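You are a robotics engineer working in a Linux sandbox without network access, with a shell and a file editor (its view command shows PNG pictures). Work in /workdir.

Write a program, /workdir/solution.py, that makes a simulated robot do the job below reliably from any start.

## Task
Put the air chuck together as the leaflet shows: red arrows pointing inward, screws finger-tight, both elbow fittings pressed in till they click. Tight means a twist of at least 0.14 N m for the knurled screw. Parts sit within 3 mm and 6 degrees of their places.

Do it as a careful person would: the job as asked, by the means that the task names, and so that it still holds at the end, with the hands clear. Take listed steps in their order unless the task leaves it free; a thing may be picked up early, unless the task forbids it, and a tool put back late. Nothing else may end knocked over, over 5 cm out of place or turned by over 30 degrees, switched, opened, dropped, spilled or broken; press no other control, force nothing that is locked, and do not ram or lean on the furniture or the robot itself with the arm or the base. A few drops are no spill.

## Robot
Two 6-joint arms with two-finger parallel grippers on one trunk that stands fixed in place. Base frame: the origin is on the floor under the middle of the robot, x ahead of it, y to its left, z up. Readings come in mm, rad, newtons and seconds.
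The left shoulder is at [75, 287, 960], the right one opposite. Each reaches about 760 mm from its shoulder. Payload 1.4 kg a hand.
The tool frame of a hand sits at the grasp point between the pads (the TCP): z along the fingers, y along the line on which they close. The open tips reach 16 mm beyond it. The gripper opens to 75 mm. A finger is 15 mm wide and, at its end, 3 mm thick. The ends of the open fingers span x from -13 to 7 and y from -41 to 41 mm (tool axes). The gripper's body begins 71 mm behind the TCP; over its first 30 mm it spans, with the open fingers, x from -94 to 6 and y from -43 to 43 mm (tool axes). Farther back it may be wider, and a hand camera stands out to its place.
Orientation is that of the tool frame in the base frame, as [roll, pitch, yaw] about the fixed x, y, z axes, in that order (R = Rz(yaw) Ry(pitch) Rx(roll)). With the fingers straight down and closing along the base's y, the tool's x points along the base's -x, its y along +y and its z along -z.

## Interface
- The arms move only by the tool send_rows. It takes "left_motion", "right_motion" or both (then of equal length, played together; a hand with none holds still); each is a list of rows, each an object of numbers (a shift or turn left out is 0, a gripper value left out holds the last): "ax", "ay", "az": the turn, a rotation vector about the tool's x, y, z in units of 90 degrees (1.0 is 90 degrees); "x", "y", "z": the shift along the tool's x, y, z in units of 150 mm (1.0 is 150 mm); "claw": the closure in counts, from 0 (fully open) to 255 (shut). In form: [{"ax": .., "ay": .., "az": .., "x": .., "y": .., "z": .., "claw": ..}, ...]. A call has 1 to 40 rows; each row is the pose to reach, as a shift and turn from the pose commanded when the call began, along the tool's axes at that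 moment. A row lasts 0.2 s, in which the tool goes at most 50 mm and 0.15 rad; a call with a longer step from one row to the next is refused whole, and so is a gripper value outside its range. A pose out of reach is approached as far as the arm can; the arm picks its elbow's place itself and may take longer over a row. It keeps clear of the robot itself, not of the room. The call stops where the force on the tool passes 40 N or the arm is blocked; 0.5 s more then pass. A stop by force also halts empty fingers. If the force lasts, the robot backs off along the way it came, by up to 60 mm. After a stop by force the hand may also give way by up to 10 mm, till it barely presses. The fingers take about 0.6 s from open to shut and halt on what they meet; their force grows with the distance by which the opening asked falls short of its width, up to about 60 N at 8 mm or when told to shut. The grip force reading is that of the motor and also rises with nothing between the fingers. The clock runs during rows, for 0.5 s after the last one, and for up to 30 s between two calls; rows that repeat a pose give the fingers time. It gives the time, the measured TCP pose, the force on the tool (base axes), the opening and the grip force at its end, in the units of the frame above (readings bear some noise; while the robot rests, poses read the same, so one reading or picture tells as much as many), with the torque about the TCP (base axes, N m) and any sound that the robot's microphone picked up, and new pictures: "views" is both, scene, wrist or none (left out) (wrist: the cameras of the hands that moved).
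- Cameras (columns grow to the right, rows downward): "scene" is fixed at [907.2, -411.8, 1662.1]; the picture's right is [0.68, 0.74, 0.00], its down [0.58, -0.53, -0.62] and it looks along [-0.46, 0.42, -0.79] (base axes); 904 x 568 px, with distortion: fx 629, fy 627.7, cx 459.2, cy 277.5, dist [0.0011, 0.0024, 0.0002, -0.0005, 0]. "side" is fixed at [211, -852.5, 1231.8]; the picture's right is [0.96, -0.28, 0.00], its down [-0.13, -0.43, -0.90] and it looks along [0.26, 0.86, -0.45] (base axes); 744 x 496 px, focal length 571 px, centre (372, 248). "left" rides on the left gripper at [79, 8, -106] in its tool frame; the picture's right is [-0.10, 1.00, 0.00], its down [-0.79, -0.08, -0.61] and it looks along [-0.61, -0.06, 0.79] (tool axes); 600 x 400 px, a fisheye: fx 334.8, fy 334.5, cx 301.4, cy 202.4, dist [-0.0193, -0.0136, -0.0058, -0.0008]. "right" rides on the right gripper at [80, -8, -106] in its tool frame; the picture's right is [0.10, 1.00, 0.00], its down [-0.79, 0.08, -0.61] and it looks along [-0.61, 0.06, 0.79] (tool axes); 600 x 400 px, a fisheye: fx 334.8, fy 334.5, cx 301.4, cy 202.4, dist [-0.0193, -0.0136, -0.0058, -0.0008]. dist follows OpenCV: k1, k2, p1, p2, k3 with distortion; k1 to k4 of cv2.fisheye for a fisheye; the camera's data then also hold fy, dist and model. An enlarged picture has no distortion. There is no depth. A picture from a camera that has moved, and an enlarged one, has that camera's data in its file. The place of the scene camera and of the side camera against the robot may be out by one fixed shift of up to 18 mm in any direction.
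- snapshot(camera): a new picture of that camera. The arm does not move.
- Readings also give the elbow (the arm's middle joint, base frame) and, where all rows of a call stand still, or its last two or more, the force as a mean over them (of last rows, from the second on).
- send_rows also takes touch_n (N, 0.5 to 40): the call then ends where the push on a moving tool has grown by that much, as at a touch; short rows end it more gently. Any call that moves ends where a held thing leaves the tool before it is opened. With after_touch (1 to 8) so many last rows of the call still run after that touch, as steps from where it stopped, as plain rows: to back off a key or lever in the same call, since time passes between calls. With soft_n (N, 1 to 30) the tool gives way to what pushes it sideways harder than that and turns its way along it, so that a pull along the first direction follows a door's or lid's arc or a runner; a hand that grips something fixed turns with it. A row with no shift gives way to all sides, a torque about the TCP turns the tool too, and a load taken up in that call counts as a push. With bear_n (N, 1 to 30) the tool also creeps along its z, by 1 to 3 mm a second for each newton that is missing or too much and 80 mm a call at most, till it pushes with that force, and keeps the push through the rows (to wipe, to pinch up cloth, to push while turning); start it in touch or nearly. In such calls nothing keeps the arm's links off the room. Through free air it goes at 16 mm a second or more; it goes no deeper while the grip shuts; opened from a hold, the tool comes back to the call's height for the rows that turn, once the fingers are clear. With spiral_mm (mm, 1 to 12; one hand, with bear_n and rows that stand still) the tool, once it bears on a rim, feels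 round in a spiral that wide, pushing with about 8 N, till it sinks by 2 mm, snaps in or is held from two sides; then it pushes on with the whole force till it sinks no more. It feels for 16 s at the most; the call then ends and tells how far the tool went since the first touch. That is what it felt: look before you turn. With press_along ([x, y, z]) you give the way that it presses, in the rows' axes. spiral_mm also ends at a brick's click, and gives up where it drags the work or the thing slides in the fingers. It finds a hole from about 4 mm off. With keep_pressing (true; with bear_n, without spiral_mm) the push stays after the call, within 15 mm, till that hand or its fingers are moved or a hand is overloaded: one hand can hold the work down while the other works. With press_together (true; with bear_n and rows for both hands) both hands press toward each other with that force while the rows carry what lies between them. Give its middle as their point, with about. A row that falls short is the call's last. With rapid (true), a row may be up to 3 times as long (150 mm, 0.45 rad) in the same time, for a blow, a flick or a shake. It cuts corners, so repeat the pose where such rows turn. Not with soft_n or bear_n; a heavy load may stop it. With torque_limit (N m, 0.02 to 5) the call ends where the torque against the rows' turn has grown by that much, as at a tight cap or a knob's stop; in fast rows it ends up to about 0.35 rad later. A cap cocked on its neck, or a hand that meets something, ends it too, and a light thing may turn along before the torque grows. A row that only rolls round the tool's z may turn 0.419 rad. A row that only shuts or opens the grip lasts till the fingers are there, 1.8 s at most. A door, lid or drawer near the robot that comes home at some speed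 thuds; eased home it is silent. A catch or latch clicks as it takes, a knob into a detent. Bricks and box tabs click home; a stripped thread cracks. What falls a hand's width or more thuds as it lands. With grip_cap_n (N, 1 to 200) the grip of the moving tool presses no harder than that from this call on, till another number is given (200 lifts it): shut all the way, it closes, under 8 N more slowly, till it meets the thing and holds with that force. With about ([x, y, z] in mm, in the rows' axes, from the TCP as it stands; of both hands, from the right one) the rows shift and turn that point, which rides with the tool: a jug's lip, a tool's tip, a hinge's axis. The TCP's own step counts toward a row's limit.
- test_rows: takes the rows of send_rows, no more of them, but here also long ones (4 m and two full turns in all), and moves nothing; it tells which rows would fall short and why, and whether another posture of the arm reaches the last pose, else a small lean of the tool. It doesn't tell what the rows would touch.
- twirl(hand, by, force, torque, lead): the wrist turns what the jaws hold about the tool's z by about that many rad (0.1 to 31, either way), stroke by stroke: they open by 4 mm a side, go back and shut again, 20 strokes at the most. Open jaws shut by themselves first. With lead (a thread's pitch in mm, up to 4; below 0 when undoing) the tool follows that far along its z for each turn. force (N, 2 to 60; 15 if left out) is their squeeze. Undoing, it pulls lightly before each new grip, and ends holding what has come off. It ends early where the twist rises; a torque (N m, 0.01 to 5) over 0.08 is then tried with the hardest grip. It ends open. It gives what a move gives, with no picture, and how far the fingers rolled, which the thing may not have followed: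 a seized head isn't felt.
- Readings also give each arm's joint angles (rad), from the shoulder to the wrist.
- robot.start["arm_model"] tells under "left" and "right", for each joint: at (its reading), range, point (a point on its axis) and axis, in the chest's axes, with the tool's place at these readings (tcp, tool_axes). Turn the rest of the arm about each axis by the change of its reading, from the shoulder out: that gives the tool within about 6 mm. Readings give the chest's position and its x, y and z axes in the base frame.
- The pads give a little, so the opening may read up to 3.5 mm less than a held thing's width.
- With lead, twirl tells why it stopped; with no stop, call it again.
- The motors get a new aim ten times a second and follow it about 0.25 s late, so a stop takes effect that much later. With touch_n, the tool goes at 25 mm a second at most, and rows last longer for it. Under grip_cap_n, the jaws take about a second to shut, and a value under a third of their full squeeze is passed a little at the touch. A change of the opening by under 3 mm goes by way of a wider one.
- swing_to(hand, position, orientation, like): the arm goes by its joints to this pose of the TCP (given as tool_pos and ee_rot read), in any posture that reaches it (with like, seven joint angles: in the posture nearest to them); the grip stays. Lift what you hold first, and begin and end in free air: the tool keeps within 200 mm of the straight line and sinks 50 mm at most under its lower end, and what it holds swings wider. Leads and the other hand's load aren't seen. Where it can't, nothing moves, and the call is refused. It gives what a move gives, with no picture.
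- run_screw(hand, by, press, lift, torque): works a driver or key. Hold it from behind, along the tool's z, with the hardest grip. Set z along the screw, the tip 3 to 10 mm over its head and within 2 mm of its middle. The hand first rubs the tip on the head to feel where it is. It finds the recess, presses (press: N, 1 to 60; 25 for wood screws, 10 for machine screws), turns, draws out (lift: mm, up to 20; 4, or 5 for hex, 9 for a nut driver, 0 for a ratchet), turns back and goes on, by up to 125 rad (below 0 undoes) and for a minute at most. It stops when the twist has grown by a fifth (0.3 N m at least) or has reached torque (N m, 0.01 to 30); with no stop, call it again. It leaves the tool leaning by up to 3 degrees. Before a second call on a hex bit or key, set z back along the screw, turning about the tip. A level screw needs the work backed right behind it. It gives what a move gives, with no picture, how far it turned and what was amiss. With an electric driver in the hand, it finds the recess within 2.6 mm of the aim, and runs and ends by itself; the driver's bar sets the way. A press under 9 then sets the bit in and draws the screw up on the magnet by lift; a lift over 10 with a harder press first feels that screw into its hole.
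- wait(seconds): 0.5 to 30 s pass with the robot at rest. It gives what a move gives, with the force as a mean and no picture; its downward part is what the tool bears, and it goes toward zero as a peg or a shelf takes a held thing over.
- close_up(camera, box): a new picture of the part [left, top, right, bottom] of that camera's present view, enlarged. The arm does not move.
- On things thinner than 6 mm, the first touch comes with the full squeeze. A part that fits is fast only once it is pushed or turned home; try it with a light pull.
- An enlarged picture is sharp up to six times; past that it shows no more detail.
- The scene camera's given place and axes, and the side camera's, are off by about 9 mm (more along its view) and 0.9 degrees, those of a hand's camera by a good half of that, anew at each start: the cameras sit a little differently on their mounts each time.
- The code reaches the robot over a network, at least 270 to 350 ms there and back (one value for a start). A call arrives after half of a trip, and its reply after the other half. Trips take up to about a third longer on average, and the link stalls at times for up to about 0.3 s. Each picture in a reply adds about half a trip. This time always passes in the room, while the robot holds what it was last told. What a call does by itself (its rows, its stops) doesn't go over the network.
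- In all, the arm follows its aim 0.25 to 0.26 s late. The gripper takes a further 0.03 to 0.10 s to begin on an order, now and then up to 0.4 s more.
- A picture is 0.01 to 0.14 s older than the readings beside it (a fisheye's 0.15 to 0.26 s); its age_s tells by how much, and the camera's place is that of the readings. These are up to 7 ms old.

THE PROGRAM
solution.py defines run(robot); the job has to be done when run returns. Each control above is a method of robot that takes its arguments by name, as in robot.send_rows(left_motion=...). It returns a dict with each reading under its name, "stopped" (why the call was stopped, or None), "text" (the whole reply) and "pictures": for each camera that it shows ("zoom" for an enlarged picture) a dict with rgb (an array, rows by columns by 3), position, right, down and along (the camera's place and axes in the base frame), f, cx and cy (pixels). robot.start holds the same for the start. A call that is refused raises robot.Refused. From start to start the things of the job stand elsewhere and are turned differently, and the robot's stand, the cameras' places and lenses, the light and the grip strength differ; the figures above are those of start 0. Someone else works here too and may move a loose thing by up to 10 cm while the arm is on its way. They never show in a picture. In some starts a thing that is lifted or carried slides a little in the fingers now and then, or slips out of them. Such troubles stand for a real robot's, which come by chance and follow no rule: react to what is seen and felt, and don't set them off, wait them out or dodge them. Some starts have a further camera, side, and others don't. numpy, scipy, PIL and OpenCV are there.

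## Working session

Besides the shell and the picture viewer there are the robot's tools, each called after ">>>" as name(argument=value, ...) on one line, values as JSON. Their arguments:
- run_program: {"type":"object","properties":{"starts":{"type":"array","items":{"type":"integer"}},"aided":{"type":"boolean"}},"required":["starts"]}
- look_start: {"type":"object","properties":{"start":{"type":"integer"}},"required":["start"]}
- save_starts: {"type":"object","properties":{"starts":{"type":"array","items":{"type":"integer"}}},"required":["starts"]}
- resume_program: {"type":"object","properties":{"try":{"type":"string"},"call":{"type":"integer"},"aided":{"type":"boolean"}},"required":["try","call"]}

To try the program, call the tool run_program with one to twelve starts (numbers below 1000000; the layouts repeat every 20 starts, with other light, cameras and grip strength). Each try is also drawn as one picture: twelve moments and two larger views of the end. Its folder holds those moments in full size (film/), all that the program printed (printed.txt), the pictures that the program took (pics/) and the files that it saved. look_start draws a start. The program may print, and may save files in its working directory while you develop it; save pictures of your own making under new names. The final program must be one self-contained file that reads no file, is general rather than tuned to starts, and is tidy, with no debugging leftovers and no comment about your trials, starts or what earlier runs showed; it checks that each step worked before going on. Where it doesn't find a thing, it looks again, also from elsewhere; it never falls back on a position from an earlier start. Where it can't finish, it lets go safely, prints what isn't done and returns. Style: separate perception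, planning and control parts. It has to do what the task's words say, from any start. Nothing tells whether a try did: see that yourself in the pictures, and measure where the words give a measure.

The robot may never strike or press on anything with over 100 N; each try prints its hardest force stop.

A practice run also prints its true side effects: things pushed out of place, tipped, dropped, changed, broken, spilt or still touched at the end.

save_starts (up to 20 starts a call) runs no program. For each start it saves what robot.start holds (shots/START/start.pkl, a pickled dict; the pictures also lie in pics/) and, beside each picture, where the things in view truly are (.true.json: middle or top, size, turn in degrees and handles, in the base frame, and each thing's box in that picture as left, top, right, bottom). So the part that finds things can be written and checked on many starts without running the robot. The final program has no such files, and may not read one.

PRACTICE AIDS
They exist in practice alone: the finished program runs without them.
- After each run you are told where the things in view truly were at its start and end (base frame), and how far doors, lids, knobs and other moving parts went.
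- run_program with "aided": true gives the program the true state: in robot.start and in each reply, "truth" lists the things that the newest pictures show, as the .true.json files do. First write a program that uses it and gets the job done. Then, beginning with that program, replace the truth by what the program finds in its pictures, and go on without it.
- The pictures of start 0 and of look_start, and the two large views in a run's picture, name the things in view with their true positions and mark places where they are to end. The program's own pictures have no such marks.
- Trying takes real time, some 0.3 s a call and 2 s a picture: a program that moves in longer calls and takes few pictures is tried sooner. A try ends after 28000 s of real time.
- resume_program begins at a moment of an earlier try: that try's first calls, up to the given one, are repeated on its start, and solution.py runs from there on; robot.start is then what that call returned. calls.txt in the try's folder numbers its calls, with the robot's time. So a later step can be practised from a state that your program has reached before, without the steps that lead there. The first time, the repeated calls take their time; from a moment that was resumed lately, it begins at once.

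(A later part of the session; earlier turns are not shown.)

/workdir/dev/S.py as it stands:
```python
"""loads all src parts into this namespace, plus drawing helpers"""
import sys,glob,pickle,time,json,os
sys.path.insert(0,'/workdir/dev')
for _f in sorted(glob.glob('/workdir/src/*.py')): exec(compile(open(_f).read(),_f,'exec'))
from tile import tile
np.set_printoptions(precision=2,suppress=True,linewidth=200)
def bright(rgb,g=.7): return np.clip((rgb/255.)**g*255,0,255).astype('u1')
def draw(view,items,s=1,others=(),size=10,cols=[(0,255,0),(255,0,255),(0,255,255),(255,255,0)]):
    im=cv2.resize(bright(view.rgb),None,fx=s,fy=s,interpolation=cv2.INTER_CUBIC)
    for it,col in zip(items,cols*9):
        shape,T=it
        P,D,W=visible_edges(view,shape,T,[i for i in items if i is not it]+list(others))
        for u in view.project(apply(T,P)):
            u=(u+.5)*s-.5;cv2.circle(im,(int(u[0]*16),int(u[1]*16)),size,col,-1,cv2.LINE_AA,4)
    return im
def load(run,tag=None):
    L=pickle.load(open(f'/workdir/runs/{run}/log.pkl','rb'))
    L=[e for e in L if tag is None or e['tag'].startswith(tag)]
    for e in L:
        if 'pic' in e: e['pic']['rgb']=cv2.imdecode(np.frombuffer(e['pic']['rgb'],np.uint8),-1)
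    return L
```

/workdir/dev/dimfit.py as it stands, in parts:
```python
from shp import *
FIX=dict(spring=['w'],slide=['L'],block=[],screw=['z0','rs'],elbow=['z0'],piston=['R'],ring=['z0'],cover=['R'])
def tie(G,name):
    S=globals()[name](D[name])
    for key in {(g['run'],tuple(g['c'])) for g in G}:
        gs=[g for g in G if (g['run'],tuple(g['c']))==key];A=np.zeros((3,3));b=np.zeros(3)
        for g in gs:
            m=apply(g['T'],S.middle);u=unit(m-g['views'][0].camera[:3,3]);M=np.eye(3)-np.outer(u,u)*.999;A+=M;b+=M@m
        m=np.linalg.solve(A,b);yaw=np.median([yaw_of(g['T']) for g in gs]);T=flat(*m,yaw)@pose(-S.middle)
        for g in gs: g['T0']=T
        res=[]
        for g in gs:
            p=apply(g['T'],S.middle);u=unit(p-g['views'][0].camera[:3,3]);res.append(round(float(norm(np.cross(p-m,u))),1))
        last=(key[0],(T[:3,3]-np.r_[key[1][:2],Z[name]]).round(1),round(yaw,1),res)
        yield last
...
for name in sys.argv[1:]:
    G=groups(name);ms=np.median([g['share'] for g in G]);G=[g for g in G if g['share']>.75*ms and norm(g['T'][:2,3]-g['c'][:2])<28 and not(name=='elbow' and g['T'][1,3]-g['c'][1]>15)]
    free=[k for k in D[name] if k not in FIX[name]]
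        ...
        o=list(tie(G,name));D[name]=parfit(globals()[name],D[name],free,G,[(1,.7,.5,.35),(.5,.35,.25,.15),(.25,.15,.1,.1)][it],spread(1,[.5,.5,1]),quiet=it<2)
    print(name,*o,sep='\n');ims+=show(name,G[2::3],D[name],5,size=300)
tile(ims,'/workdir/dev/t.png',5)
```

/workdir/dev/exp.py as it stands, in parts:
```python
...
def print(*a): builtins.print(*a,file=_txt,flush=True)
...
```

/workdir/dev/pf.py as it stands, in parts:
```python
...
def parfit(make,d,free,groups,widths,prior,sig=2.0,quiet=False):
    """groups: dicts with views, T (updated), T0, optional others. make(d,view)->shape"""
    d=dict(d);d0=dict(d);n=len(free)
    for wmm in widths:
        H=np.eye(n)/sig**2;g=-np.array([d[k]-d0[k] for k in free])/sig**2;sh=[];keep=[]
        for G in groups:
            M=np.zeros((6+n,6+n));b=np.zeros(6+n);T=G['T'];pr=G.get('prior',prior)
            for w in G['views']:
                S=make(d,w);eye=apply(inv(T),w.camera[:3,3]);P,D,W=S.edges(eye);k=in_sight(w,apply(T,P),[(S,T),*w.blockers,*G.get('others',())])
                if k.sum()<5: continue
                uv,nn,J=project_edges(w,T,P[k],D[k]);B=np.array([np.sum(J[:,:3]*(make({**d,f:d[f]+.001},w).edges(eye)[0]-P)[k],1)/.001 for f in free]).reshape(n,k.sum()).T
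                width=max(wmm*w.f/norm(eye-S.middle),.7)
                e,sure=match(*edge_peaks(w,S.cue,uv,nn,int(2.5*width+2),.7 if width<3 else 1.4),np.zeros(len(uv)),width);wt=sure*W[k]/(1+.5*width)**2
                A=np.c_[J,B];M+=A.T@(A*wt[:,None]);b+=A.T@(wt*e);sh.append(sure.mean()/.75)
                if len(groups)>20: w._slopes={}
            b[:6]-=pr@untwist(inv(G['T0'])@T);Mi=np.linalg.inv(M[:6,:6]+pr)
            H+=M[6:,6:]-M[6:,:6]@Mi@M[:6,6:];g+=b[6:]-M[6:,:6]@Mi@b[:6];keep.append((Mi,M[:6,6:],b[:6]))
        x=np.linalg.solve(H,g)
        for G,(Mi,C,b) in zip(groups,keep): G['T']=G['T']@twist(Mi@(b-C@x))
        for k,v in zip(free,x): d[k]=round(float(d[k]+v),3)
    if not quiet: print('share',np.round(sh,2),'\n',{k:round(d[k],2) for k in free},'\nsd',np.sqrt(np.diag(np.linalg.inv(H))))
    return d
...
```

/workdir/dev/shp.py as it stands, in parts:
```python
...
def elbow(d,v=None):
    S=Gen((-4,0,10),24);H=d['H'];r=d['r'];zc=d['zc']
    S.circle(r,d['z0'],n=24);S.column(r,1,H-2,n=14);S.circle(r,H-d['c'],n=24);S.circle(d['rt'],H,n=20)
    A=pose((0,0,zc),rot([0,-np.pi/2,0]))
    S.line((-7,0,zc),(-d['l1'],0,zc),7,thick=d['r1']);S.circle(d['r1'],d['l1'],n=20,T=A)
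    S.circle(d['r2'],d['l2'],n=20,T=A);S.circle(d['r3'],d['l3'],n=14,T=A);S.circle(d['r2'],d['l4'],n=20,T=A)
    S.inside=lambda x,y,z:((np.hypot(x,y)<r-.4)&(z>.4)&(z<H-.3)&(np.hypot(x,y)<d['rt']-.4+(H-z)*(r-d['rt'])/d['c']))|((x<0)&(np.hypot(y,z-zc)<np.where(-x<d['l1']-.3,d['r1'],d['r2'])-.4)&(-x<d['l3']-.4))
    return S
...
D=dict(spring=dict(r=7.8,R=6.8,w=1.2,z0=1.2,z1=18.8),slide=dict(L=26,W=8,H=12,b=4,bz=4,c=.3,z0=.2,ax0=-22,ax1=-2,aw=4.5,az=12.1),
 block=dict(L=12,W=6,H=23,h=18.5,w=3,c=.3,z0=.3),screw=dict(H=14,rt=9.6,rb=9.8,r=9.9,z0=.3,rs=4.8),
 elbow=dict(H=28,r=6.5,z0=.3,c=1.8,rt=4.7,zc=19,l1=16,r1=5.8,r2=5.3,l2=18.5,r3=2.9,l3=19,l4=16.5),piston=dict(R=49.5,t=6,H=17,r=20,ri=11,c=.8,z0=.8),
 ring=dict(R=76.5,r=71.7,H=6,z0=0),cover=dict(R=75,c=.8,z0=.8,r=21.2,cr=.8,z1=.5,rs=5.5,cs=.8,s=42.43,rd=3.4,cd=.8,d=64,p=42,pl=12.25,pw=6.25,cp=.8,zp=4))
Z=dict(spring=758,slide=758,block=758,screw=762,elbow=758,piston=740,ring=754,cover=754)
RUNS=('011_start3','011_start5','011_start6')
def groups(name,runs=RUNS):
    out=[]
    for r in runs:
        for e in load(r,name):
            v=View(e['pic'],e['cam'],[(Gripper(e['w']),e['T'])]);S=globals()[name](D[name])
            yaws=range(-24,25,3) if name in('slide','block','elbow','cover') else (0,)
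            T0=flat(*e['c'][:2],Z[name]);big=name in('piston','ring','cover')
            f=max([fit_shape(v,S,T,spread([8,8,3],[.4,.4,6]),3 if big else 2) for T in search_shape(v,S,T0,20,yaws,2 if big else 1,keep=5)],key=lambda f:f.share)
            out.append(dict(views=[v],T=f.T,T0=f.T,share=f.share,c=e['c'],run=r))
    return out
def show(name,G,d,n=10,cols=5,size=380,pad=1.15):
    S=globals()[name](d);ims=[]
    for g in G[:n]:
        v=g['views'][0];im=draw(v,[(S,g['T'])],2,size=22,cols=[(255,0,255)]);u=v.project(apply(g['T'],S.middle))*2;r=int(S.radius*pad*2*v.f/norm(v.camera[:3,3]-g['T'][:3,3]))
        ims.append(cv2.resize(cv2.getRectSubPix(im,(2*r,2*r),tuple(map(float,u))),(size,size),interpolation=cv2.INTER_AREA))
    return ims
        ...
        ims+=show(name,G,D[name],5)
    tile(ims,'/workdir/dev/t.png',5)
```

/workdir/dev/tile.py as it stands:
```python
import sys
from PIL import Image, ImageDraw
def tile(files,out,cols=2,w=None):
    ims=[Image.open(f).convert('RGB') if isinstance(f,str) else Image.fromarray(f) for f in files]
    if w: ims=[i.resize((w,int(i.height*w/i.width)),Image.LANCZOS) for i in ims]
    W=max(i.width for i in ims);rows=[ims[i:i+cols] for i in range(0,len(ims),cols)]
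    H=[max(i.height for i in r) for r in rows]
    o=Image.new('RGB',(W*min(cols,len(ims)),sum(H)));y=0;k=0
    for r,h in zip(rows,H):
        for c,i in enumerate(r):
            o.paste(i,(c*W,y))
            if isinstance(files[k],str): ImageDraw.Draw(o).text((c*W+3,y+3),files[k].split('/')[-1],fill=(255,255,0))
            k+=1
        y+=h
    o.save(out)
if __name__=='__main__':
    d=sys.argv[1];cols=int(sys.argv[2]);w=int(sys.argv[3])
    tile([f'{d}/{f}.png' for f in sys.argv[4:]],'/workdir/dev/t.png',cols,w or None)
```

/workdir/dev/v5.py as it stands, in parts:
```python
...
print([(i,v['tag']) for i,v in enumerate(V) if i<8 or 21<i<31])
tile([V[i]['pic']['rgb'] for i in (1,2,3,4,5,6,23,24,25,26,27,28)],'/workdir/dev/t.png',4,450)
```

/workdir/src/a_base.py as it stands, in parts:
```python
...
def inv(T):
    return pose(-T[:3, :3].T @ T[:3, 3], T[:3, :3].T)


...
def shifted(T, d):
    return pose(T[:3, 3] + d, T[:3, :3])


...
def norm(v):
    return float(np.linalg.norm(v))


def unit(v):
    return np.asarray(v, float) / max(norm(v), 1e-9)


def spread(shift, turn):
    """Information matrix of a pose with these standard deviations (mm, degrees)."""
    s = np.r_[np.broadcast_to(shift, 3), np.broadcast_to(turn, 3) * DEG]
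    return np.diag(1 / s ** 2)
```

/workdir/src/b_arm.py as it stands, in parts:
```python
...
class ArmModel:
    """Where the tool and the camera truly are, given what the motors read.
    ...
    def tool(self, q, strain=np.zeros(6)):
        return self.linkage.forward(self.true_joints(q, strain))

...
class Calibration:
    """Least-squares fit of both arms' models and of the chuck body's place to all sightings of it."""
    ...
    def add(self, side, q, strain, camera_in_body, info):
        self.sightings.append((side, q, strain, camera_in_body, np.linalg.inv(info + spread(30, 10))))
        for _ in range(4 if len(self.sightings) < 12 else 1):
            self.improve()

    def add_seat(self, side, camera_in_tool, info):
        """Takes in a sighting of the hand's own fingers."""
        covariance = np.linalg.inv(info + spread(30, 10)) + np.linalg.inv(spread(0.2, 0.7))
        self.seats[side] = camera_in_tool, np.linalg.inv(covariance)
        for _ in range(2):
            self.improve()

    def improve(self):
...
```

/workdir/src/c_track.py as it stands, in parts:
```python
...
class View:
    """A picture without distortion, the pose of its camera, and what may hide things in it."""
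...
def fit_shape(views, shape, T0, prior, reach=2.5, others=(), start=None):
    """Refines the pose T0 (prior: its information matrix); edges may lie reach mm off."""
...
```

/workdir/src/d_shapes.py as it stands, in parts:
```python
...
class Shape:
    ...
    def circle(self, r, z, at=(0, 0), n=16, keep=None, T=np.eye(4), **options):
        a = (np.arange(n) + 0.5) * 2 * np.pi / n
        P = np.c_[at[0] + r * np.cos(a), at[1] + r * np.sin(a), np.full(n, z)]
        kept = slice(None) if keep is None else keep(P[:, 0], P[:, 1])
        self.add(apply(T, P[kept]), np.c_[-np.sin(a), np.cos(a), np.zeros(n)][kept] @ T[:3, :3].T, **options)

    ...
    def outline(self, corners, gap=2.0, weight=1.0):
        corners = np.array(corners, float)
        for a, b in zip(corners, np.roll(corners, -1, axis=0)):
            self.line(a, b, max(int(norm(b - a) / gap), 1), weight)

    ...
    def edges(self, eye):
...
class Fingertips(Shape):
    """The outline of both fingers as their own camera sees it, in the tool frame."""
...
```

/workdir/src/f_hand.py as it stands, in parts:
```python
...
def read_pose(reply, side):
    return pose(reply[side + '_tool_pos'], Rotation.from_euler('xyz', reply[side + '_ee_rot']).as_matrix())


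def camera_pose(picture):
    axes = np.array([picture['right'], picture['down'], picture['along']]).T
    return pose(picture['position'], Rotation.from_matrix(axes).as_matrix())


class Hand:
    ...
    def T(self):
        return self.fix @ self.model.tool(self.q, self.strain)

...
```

```bash
cd /workdir/dev; sed -i 's/max(int(norm(b - a) \/ gap), 1)/max(int(norm(b - a) \/ gap + 0.37), 1)/' ../src/d_shapes.py; python - <<'E'
s=open('pf.py').read()
s=s.replace("B=np.array([np.sum(J[:,:3]*(make({**d,f:d[f]+.001},w).edges(eye)[0]-P)[k],1)/.001 for f in free])","B=np.array([np.sum(J[:,:3]*(make({**d,f:d[f]+1e-6},w).edges(eye)[0]-P)[k],1)/1e-6 for f in free])")
open('pf.py','w').write(s)
s=open('dimfit.py').read().replace("(T[:3,3]-np.r_[key[1][:2],Z[name]]).round(1),round(yaw,1),res","(T[:3,3]-np.r_[key[1][:2],Z[name]]).round(1).tolist(),round(float(yaw),1),res")
open('dimfit.py','w').write(s)
E
time python dimfit.py slide block screw elbow
```

```text
share [0.92 0.92 0.92 0.87 0.97 0.71 0.8  0.94 0.92 0.93 0.71 0.89 0.85 0.87 0.92] 
 {'W': 7.96, 'H': 10.94, 'b': 5.38, 'bz': 3.06, 'c': -0.1, 'z0': -1.18, 'ax0': -21.7, 'ax1': -2.08, 'aw': 4.88, 'az': 11.51} 
sd [0.02 0.13 0.08 0.16 0.02 0.13 0.12 0.04 0.03 0.13]
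slide
('011_start5', [-13.8, 7.6, -3.3], 4.3, [1.2, 1.1, 0.7, 0.6, 1.1])
('011_start3', [14.7, -12.4, -3.6], 4.4, [1.2, 0.5, 0.2, 1.2, 1.7])
('011_start6', [1.8, 2.0, -5.2], -6.1, [1.0, 1.4, 0.5, 1.5, 1.5])
share [0.91 0.76 0.84 0.84 0.92 0.9  0.82 0.93 0.89 0.91 0.77 0.72 0.82 0.75 0.86 0.88 0.68 0.87 0.75 0.9  0.93 0.8  0.93 0.92 0.91 0.92 0.8  0.87 0.75 0.95] 
 {'L': 11.87, 'W': 6.0, 'H': 22.9, 'h': 18.74, 'w': 3.08, 'c': -0.0, 'z0': 0.17} 
sd [0.02 0.01 0.26 0.27 0.01 0.02 0.28]
block
('011_start6', [0.7, -2.8, -2.4], 1.7, [0.4, 0.7, 0.2, 1.4, 0.9])
('011_start3', [-2.1, -14.6, -2.5], 2.8, [0.6, 1.1, 0.2, 1.5, 1.0])
('011_start5', [-7.5, 4.0, -4.1], -0.9, [0.5, 1.1, 1.2, 0.6, 1.0])
('011_start5', [-7.3, 3.5, -4.4], 4.9, [0.3, 1.6, 1.8, 0.1, 0.6])
('011_start6', [0.4, -3.2, -2.9], 7.4, [0.5, 0.2, 0.5, 1.2, 1.3])
('011_start3', [-4.1, -15.0, -2.2], 8.7, [0.9, 1.3, 0.5, 0.9, 0.7])
share [0.84 0.83 0.82 0.8  0.83 0.81 0.78 0.79 0.76 0.85 0.85 0.82 0.82 0.8  0.89] 
 {'H': 12.91, 'rt': 9.7, 'rb': 9.68, 'r': 9.75} 
sd [0.04 0.02 0.02 0.02]
screw
('011_start3', [-3.7, -16.9, -2.1], 0.1, [0.6, 0.9, 0.4, 1.1, 0.9])
('011_start5', [-7.4, 4.6, -4.2], 0.0, [0.4, 0.9, 1.1, 0.5, 0.6])
('011_start6', [1.2, -3.3, -2.7], 0.0, [0.7, 0.3, 0.2, 1.5, 0.9])
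share [0.49 0.76 0.51 0.81 0.44 0.55 0.53 0.55 0.76 0.44 0.52 0.52 0.44 0.8 ] 
 {'H': 24.81, 'r': 7.0, 'c': 2.01, 'rt': 5.05, 'zc': 17.18, 'l1': 17.52, 'r1': 5.99, 'r2': 5.46, 'l2': 18.98, 'r3': 3.27, 'l3': 19.44, 'l4': 17.34} 
sd [0.07 0.01 0.04 0.03 0.08 0.06 0.02 0.02 0.05 0.03 0.05 0.06]
elbow
('011_start6', [2.2, -9.2, -3.8], 4.4, [1.1, 0.5, 0.6, 0.2, 1.3])
('011_start3', [-6.2, -21.3, -2.8], 5.2, [0.2, 0.4, 0.6, 0.8])
('011_start5', [-7.6, -2.4, -5.7], 1.6, [0.9, 1.3, 1.2, 0.5, 0.1])
real	1m40.602s
user	1m38.154s
sys	0m2.691s
```

View /workdir/dev/t.png

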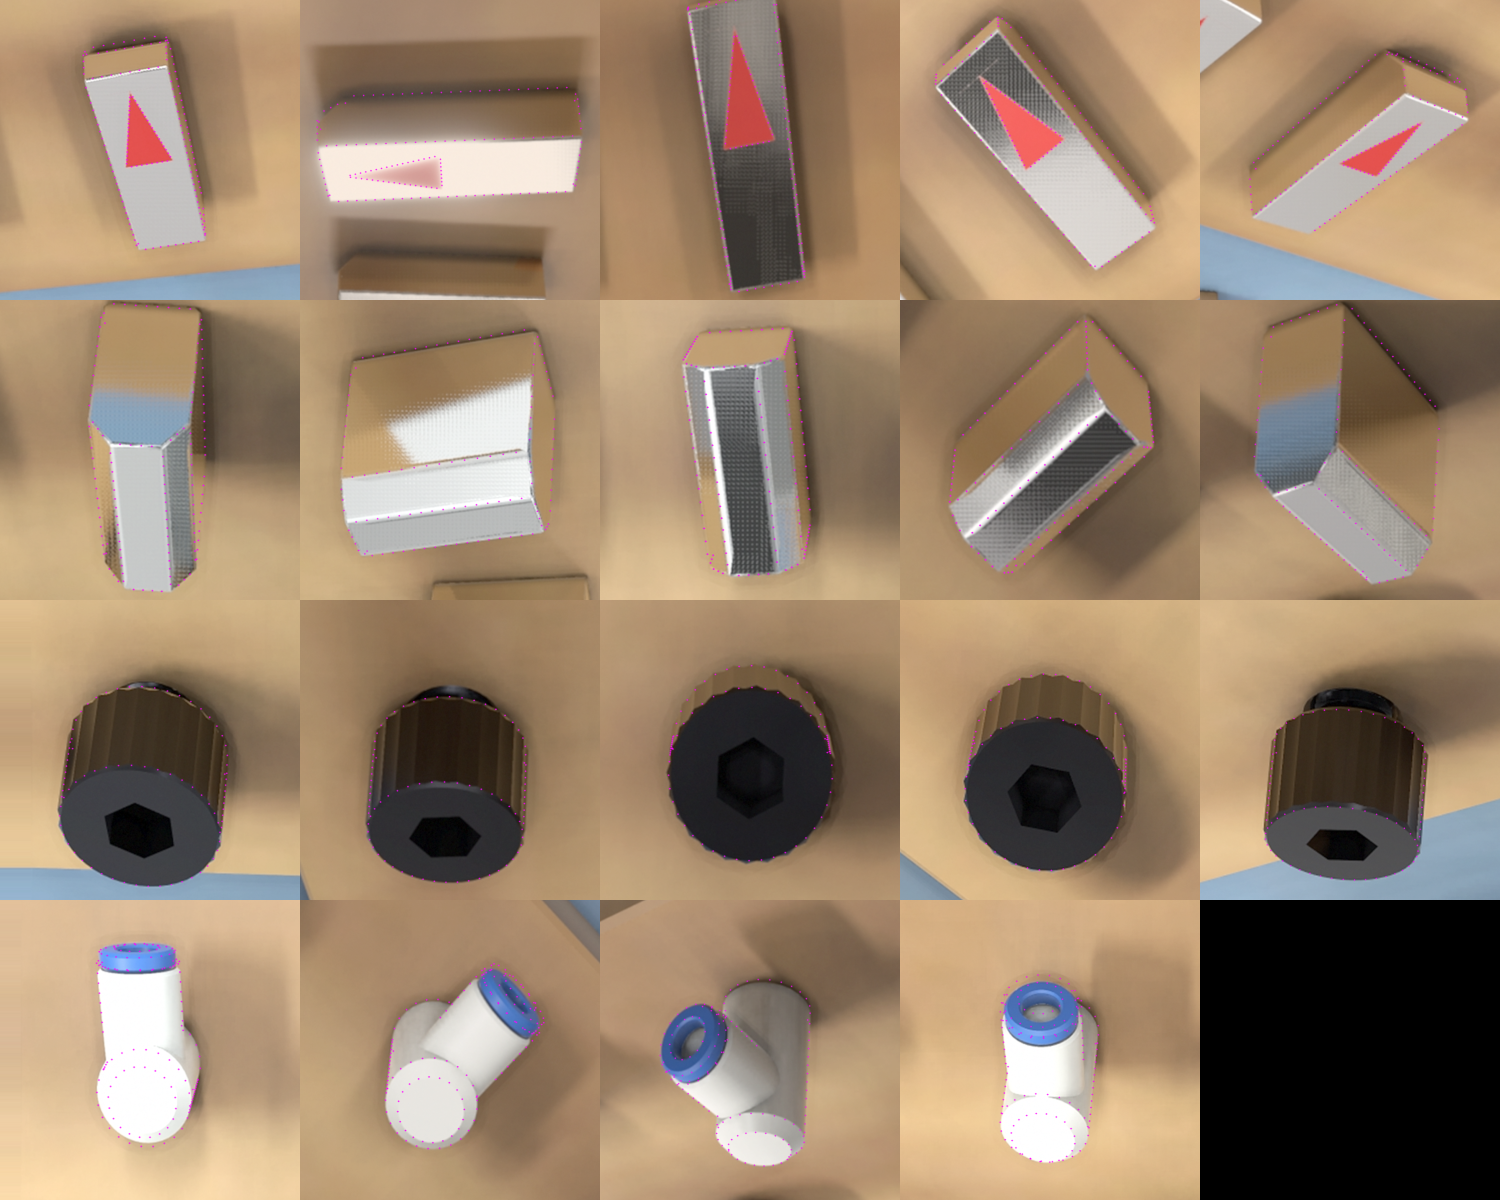

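```bash
cd /workdir/dev; cat > recal.py <<'E'
from shp import *
def recal(run,z,start,sz=2):
    st=pickle.load(open(f'/workdir/shots/{start}/start.pkl','rb'));L=load(run)
    M={s:ArmModel(s,inv(read_pose(st,s))@camera_pose(st['pictures'][s])) for s in('left','right')};C=Calibration(M,[560,0,z])
    for s in M:
        T=np.eye(4);info=spread(8,.5);m=M[s].mount
        for e in [e for e in L if e['tag']=='own' and e['side']==s]:
            w=75 if e['w']>50 else 25;v=View(e['pic'],m);S=Fingertips(w)
            f=max([fit_shape(v,S,T,info,6 if w>30 else 2,start=shifted(T,(x,y,x*.7))) for x in((-5,0,5) if w>30 else (0,)) for y in((-5,0,5) if w>30 else(0,))],key=lambda f:f.share);T,info=f.T,info+f.info
        C.add_seat(s,inv(T)@m,info)
        for e in L:
            if e['tag']=='body' and e['side']==s: C.add(s,e['q'],e['aim']-e['q'],e['Z'],e['info'])
    for _ in range(5): C.improve()
    return M,C,L
if __name__=='__main__':
  D['block'].update(L=11.9,H=22.9,h=18.75,c=0,z0=.15);D['slide'].update(H=12,z0=0,b=5,bz=4.2,c=0,ax0=-21.7,aw=4.9,az=12.5)
  GS={n:groups(n) for n in('slide','block')}
  for run,start in zip(RUNS,(3,5,6)):
    for z in(800,804,808):
        M,C,L=recal(run,z,start);out=[]
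        for n in GS:
            es=[e for e in L if e['tag']==n][:5];gs=[g for g in GS[n] if g['run']==run][:5];A=np.zeros((3,3));b=np.zeros(3);R=[]
            for e,g in zip(es,gs):
                cam=M[e['side']].tool(e['q'],e['aim']-e['q'])@M[e['side']].mount;T=cam@inv(e['cam'])@g['T'];u=unit(T[:3,3]-cam[:3,3]);W=np.eye(3)-np.outer(u,u)*.999;A+=W;b+=W@T[:3,3];R.append((T[:3,3],u))
            m=np.linalg.solve(A,b);out+=[m-np.r_[es[0]['c'][:2],758],round(float(np.mean([norm(np.cross(p-m,u)) for p,u in R])),2)]
        print(start,z,C.place,*out)
E
time python recal.py; python -c "
import pickle
for s in (3,5,6):
    st=pickle.load(open(f'/workdir/shots/{s}/start.pkl','rb'));print(st['chest position'],st['chest axes'])"
```

```text
3 800 [570.87 -19.41 800.78  -0.04] [ 14.66 -12.41  -3.98] 0.98 [ -2.05 -14.63  -2.62] 0.93
3 804 [570.37 -19.57 802.37  -0.04] [ 14.44 -12.7   -2.84] 1.03 [ -2.51 -14.61  -1.59] 0.93
3 808 [569.87 -19.73 803.97  -0.04] [ 14.23 -13.    -1.69] 1.08 [ -2.97 -14.59  -0.55] 0.93
5 800 [557.52   6.96 801.05   0.01] [-13.84   7.63  -3.6 ] 0.93 [-7.5   4.03 -4.13] 0.87
5 804 [557.12   6.98 802.9    0.01] [-13.97   7.46  -2.39] 0.95 [-7.6   4.19 -2.88] 0.88
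5 808 [556.71   6.99 804.75   0.01] [-14.09   7.28  -1.17] 0.96 [-7.7   4.34 -1.62] 0.89
6 800 [564.94  -1.85 799.83  -0.  ] [ 1.87  1.91 -5.62] 1.21 [ 0.72 -2.83 -2.2 ] 0.7
6 804 [564.53  -2.04 801.59  -0.  ] [ 1.82  1.64 -4.37] 1.24 [ 0.42 -2.84 -1.04] 0.71
6 808 [564.11  -2.23 803.37  -0.  ] [ 1.79  1.36 -3.11] 1.27 [ 0.13 -2.85  0.14] 0.72
[-0.0, 0.0, 960.0] [[1.0, -0.0004, 0.0], [0.0004, 1.0, 0.0], [0.0, 0.0, 1.0]]
[0.0, -0.0, 960.0] [[1.0, -0.0004, 0.0], [0.0004, 1.0, 0.0], [0.0, 0.0, 1.0]]
[0.0, -0.0, 960.0] [[1.0, -0.0004, 0.0], [0.0004, 1.0, 0.0], [0.0, 0.0, 1.0]]
real	1m18.574s
user	1m16.146s
sys	0m2.591s
```

```bash
cd /workdir/dev; python - <<'E'
s=open('shp.py').read()
s=s.replace("elbow=dict(H=28,r=6.5,z0=.3,c=1.8,rt=4.7,zc=19,l1=16,r1=5.8,r2=5.3,l2=18.5,r3=2.9,l3=19,l4=16.5)","elbow=dict(H=25,r=7,z0=.3,c=2,rt=5.05,zc=17.5,l1=16.5,r1=6,r2=5.5,l2=19.4,r3=3.1,l3=20,l4=17)")
s=s.replace("S.circle(d['r1'],d['l1'],n=20,T=A)","S.circle(d['r1']-.1,d['l1'],n=20,T=A,keep=lambda x,y:x>-3)")
s=s.replace("Z=dict(spring=758,slide=758,block=758,screw=762,elbow=758,piston=740,ring=754,cover=754)","Z=dict(spring=754,slide=754,block=755,screw=759,elbow=754,piston=736,ring=750,cover=750)")
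open('shp.py','w').write(s)
s=open('dimfit.py').read().replace("ims+=show(name,G[2::3],D[name],5,size=300)","ims+=show(name,G[0:7:2],D[name],4,size=460,pad=.95)").replace("t.png',5","t.png',4")
open('dimfit.py','w').write(s)
E
time python dimfit.py elbow piston ring cover
```

```text
share [0.84 0.81 0.86 0.72 0.87 0.82 0.85 0.83 0.81 0.87 0.82 0.84 0.83 0.78 0.86] 
 {'H': 23.95, 'r': 7.01, 'c': 1.99, 'rt': 5.03, 'zc': 15.95, 'l1': 16.54, 'r1': 6.02, 'r2': 5.0, 'l2': 18.51, 'r3': 3.29, 'l3': 18.55, 'l4': 16.02} 
sd [0.06 0.01 0.04 0.02 0.06 0.04 0.01 0.02 0.03 0.02 0.03 0.05]
elbow
('011_start3', [-7.0, -21.4, 2.0], 5.7, [1.4, 0.6, 0.3, 0.4, 1.2])
('011_start5', [-7.6, -2.3, -0.9], 1.8, [0.9, 1.3, 1.1, 0.6, 0.3])
('011_start6', [2.1, -9.1, 1.1], 4.5, [0.8, 0.3, 0.6, 0.5, 1.1])
share [0.56 0.55 0.55 0.77 0.57 0.79 0.54 0.76 0.79 0.79 0.79] 
 {'t': 10.05, 'H': 21.48, 'r': 22.43, 'ri': 13.19, 'c': 0.01, 'z0': 5.24} 
sd [0.3  0.3  0.02 0.03 0.01 0.3 ]
piston
('011_start3', [21.6, -19.7, -3.5], -0.0, [0.7, 0.7])
('011_start5', [-15.7, 10.9, -3.4], -0.0, [0.5, 0.3, 0.6, 0.5, 1.5])
('011_start6', [8.7, 0.5, -5.5], -0.0, [0.8, 0.3, 0.7, 0.2])
share [] 
 {'R': 76.5, 'r': 71.7, 'H': 6.0} 
sd [2. 2. 2.]
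ring
share [0.94 0.96 0.98 0.99 0.97 0.92 0.91 0.91 0.94 0.91 0.93 0.96 0.94 0.99 0.99] 
 {'c': 0.01, 'z0': 1.72, 'r': 21.88, 'cr': -0.03, 'z1': 1.36, 'rs': 5.46, 'cs': -0.04, 's': 42.46, 'rd': 3.23, 'cd': -0.04, 'd': 64.05, 'p': 42.05, 'pl': 12.27, 'pw': 6.23, 'cp': -0.0, 'zp': 5.84} 
sd [0.01 0.04 0.02 0.03 0.06 0.02 0.02 0.02 0.03 0.03 0.03 0.02 0.02 0.02 0.02 0.04]
cover
('011_start6', [1.7, -2.6, -0.8], 20.5, [0.3, 0.4, 0.2, 0.6, 0.2])
('011_start3', [-2.0, -23.4, -0.5], 11.7, [0.4, 0.3, 0.6, 0.3, 0.0])
('011_start5', [-5.7, 5.9, -1.6], 5.3, [0.5, 1.1, 0.9, 1.6, 1.5])
real	2m0.718s
user	1m56.493s
sys	0m1.775s
```

View /workdir/dev/t.png

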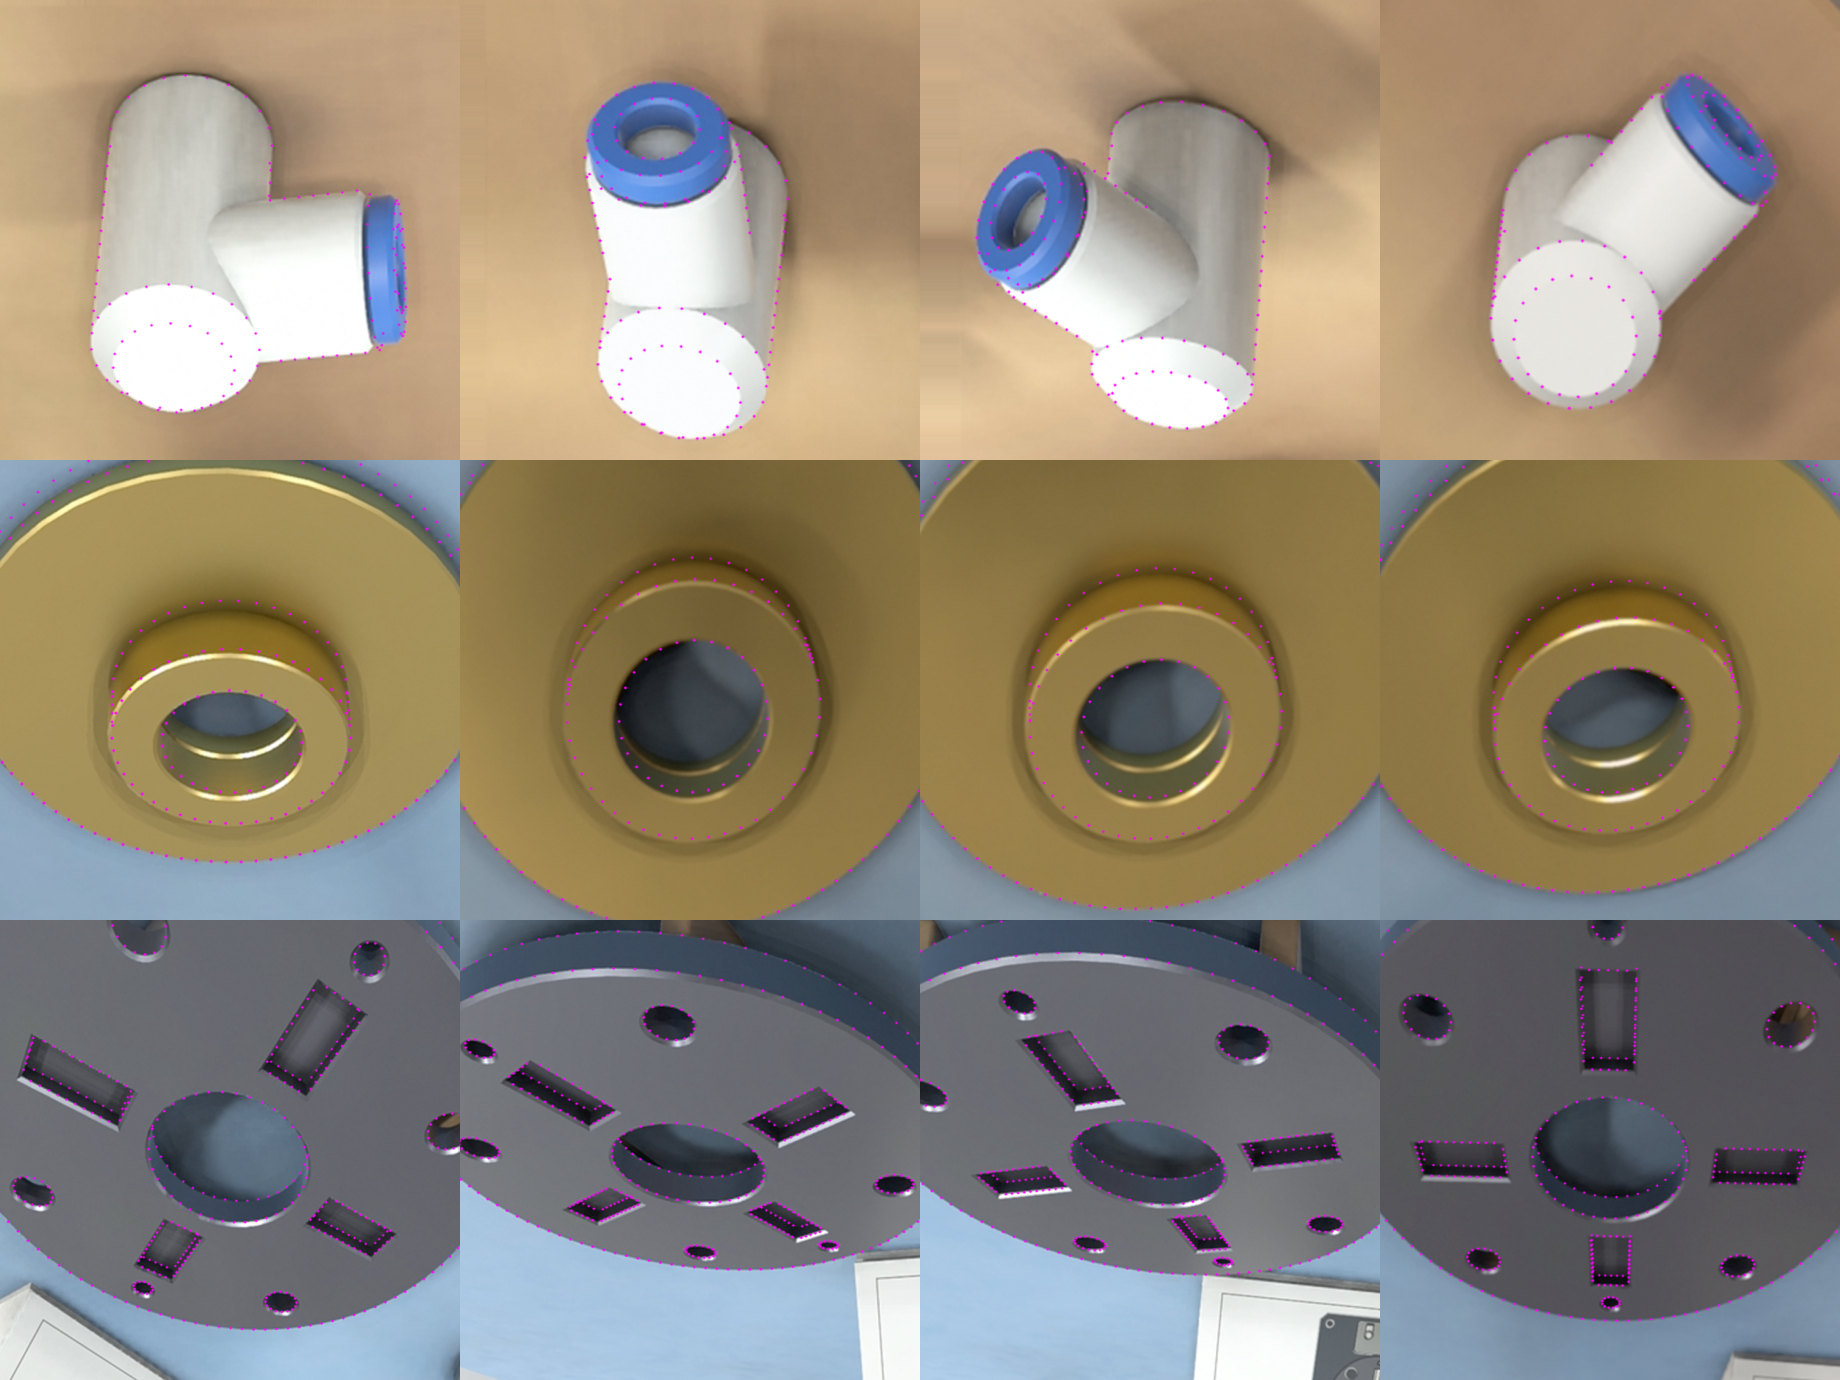

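```bash
cd /workdir/dev; python - <<'E'
s=open('shp.py').read()
s=s.replace("piston=dict(R=49.5,t=6,H=17,r=20,ri=11,c=.8,z0=.8)","piston=dict(R=49.5,t=5,H=17,r=22,ri=13,c=.8,z0=.8)")
s=s.replace("cover=dict(R=75,c=.8,z0=.8,r=21.2,cr=.8,z1=.5,rs=5.5,cs=.8,s=42.43,rd=3.4,cd=.8,d=64,p=42,pl=12.25,pw=6.25,cp=.8,zp=4)","cover=dict(R=75,c=1,z0=.8,r=22,cr=1,z1=.5,rs=5.5,cs=1,s=42.43,rd=3.25,cd=1,d=64,p=42,pl=12.25,pw=6.25,cp=1,zp=5)")
open('shp.py','w').write(s)
s=open('dimfit.py').read().replace("piston=['R']","piston=['R','c']").replace("cover=['R']","cover=['R','cp','c','cr','cs','cd']").replace("norm(g['T'][:2,3]-g['c'][:2])<28","norm(g['T'][:2,3]-g['c'][:2])<38").replace("G=groups(name);","G=groups(name);print(np.round([g['share'] for g in G],2));").replace("pad=.95","pad=1.25")
open('dimfit.py','w').write(s)
E
sed -i 's/search_shape(v,S,T0,20,/search_shape(v,S,T0,30 if big else 20,/' shp.py
time python dimfit.py piston ring cover; python - <<'E'
import sys;sys.path.insert(0,'/workdir/dev')
from S import *
for r in('011_start3','011_start5','011_start6'):
  e=load(r,'ring')[1];x=e['pic']['rgb'].reshape(-1,3).astype(float);k=(x[:,0]>1.8*x[:,1])&(x[:,2]>.7*x[:,1]);print(k.sum(),np.percentile(x[k],[10,50,90],axis=0).tolist())
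E
```

```text
[0.65 0.61 0.6  0.17 0.5  0.61 0.57 0.55 0.58 0.63 0.56 0.6  0.59]
share [0.83 0.82 0.81 0.69 0.75 0.72 0.8  0.79 0.83 0.81 0.4  0.82] 
 {'t': 10.33, 'H': 21.19, 'r': 23.16, 'ri': 13.84, 'z0': 5.74} 
sd [0.28 0.28 0.02 0.02 0.29]
piston
('011_start3', [23.6, -20.1, -4.5], 0.0, [1.2, 0.7, 1.1])
('011_start5', [-15.6, 10.8, -2.6], 0.0, [0.6, 0.6, 0.6, 1.0, 2.2])
('011_start6', [8.8, 0.5, -5.7], -0.3, [1.0, 0.4, 1.4, 0.5])
[0. 0. 0. 0. 0. 0. 0. 0. 0. 0. 0. 0. 0. 0. 0.]
share [] 
 {'R': 76.5, 'r': 71.7, 'H': 6.0} 
sd [2. 2. 2.]
ring
[0.87 0.88 0.91 0.88 0.89 0.82 0.79 0.81 0.85 0.77 0.86 0.89 0.9  0.92 0.87]
share [0.88 0.9  0.93 0.9  0.91 0.83 0.81 0.81 0.88 0.8  0.86 0.9  0.9  0.94 0.89] 
 {'z0': 0.79, 'r': 21.8, 'z1': 0.54, 'rs': 5.37, 's': 42.45, 'rd': 3.15, 'd': 64.02, 'p': 42.01, 'pl': 12.14, 'pw': 6.14, 'zp': 5.0} 
sd [0.04 0.02 0.06 0.02 0.02 0.02 0.04 0.02 0.02 0.01 0.04]
cover
('011_start5', [-5.6, 6.0, -0.7], 5.3, [0.6, 1.1, 1.0, 1.5, 1.5])
('011_start3', [-2.0, -23.3, 0.3], 11.8, [0.3, 0.3, 0.6, 0.3, 0.1])
('011_start6', [1.8, -2.6, 0.0], 20.5, [0.3, 0.3, 0.2, 0.6, 0.2])
624 [[74.30000000000001, 20.0, 24.0], [97.0, 27.0, 34.0], [167.0, 66.0, 71.70000000000005]]
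2576 [[65.0, 16.0, 19.0], [96.0, 31.0, 34.0], [150.0, 60.0, 58.0]]
1000 [[108.0, 33.0, 38.900000000000006], [127.0, 42.0, 50.0], [243.0, 111.0, 106.0]]
real	1m5.931s
user	1m4.509s
sys	0m1.676s
```

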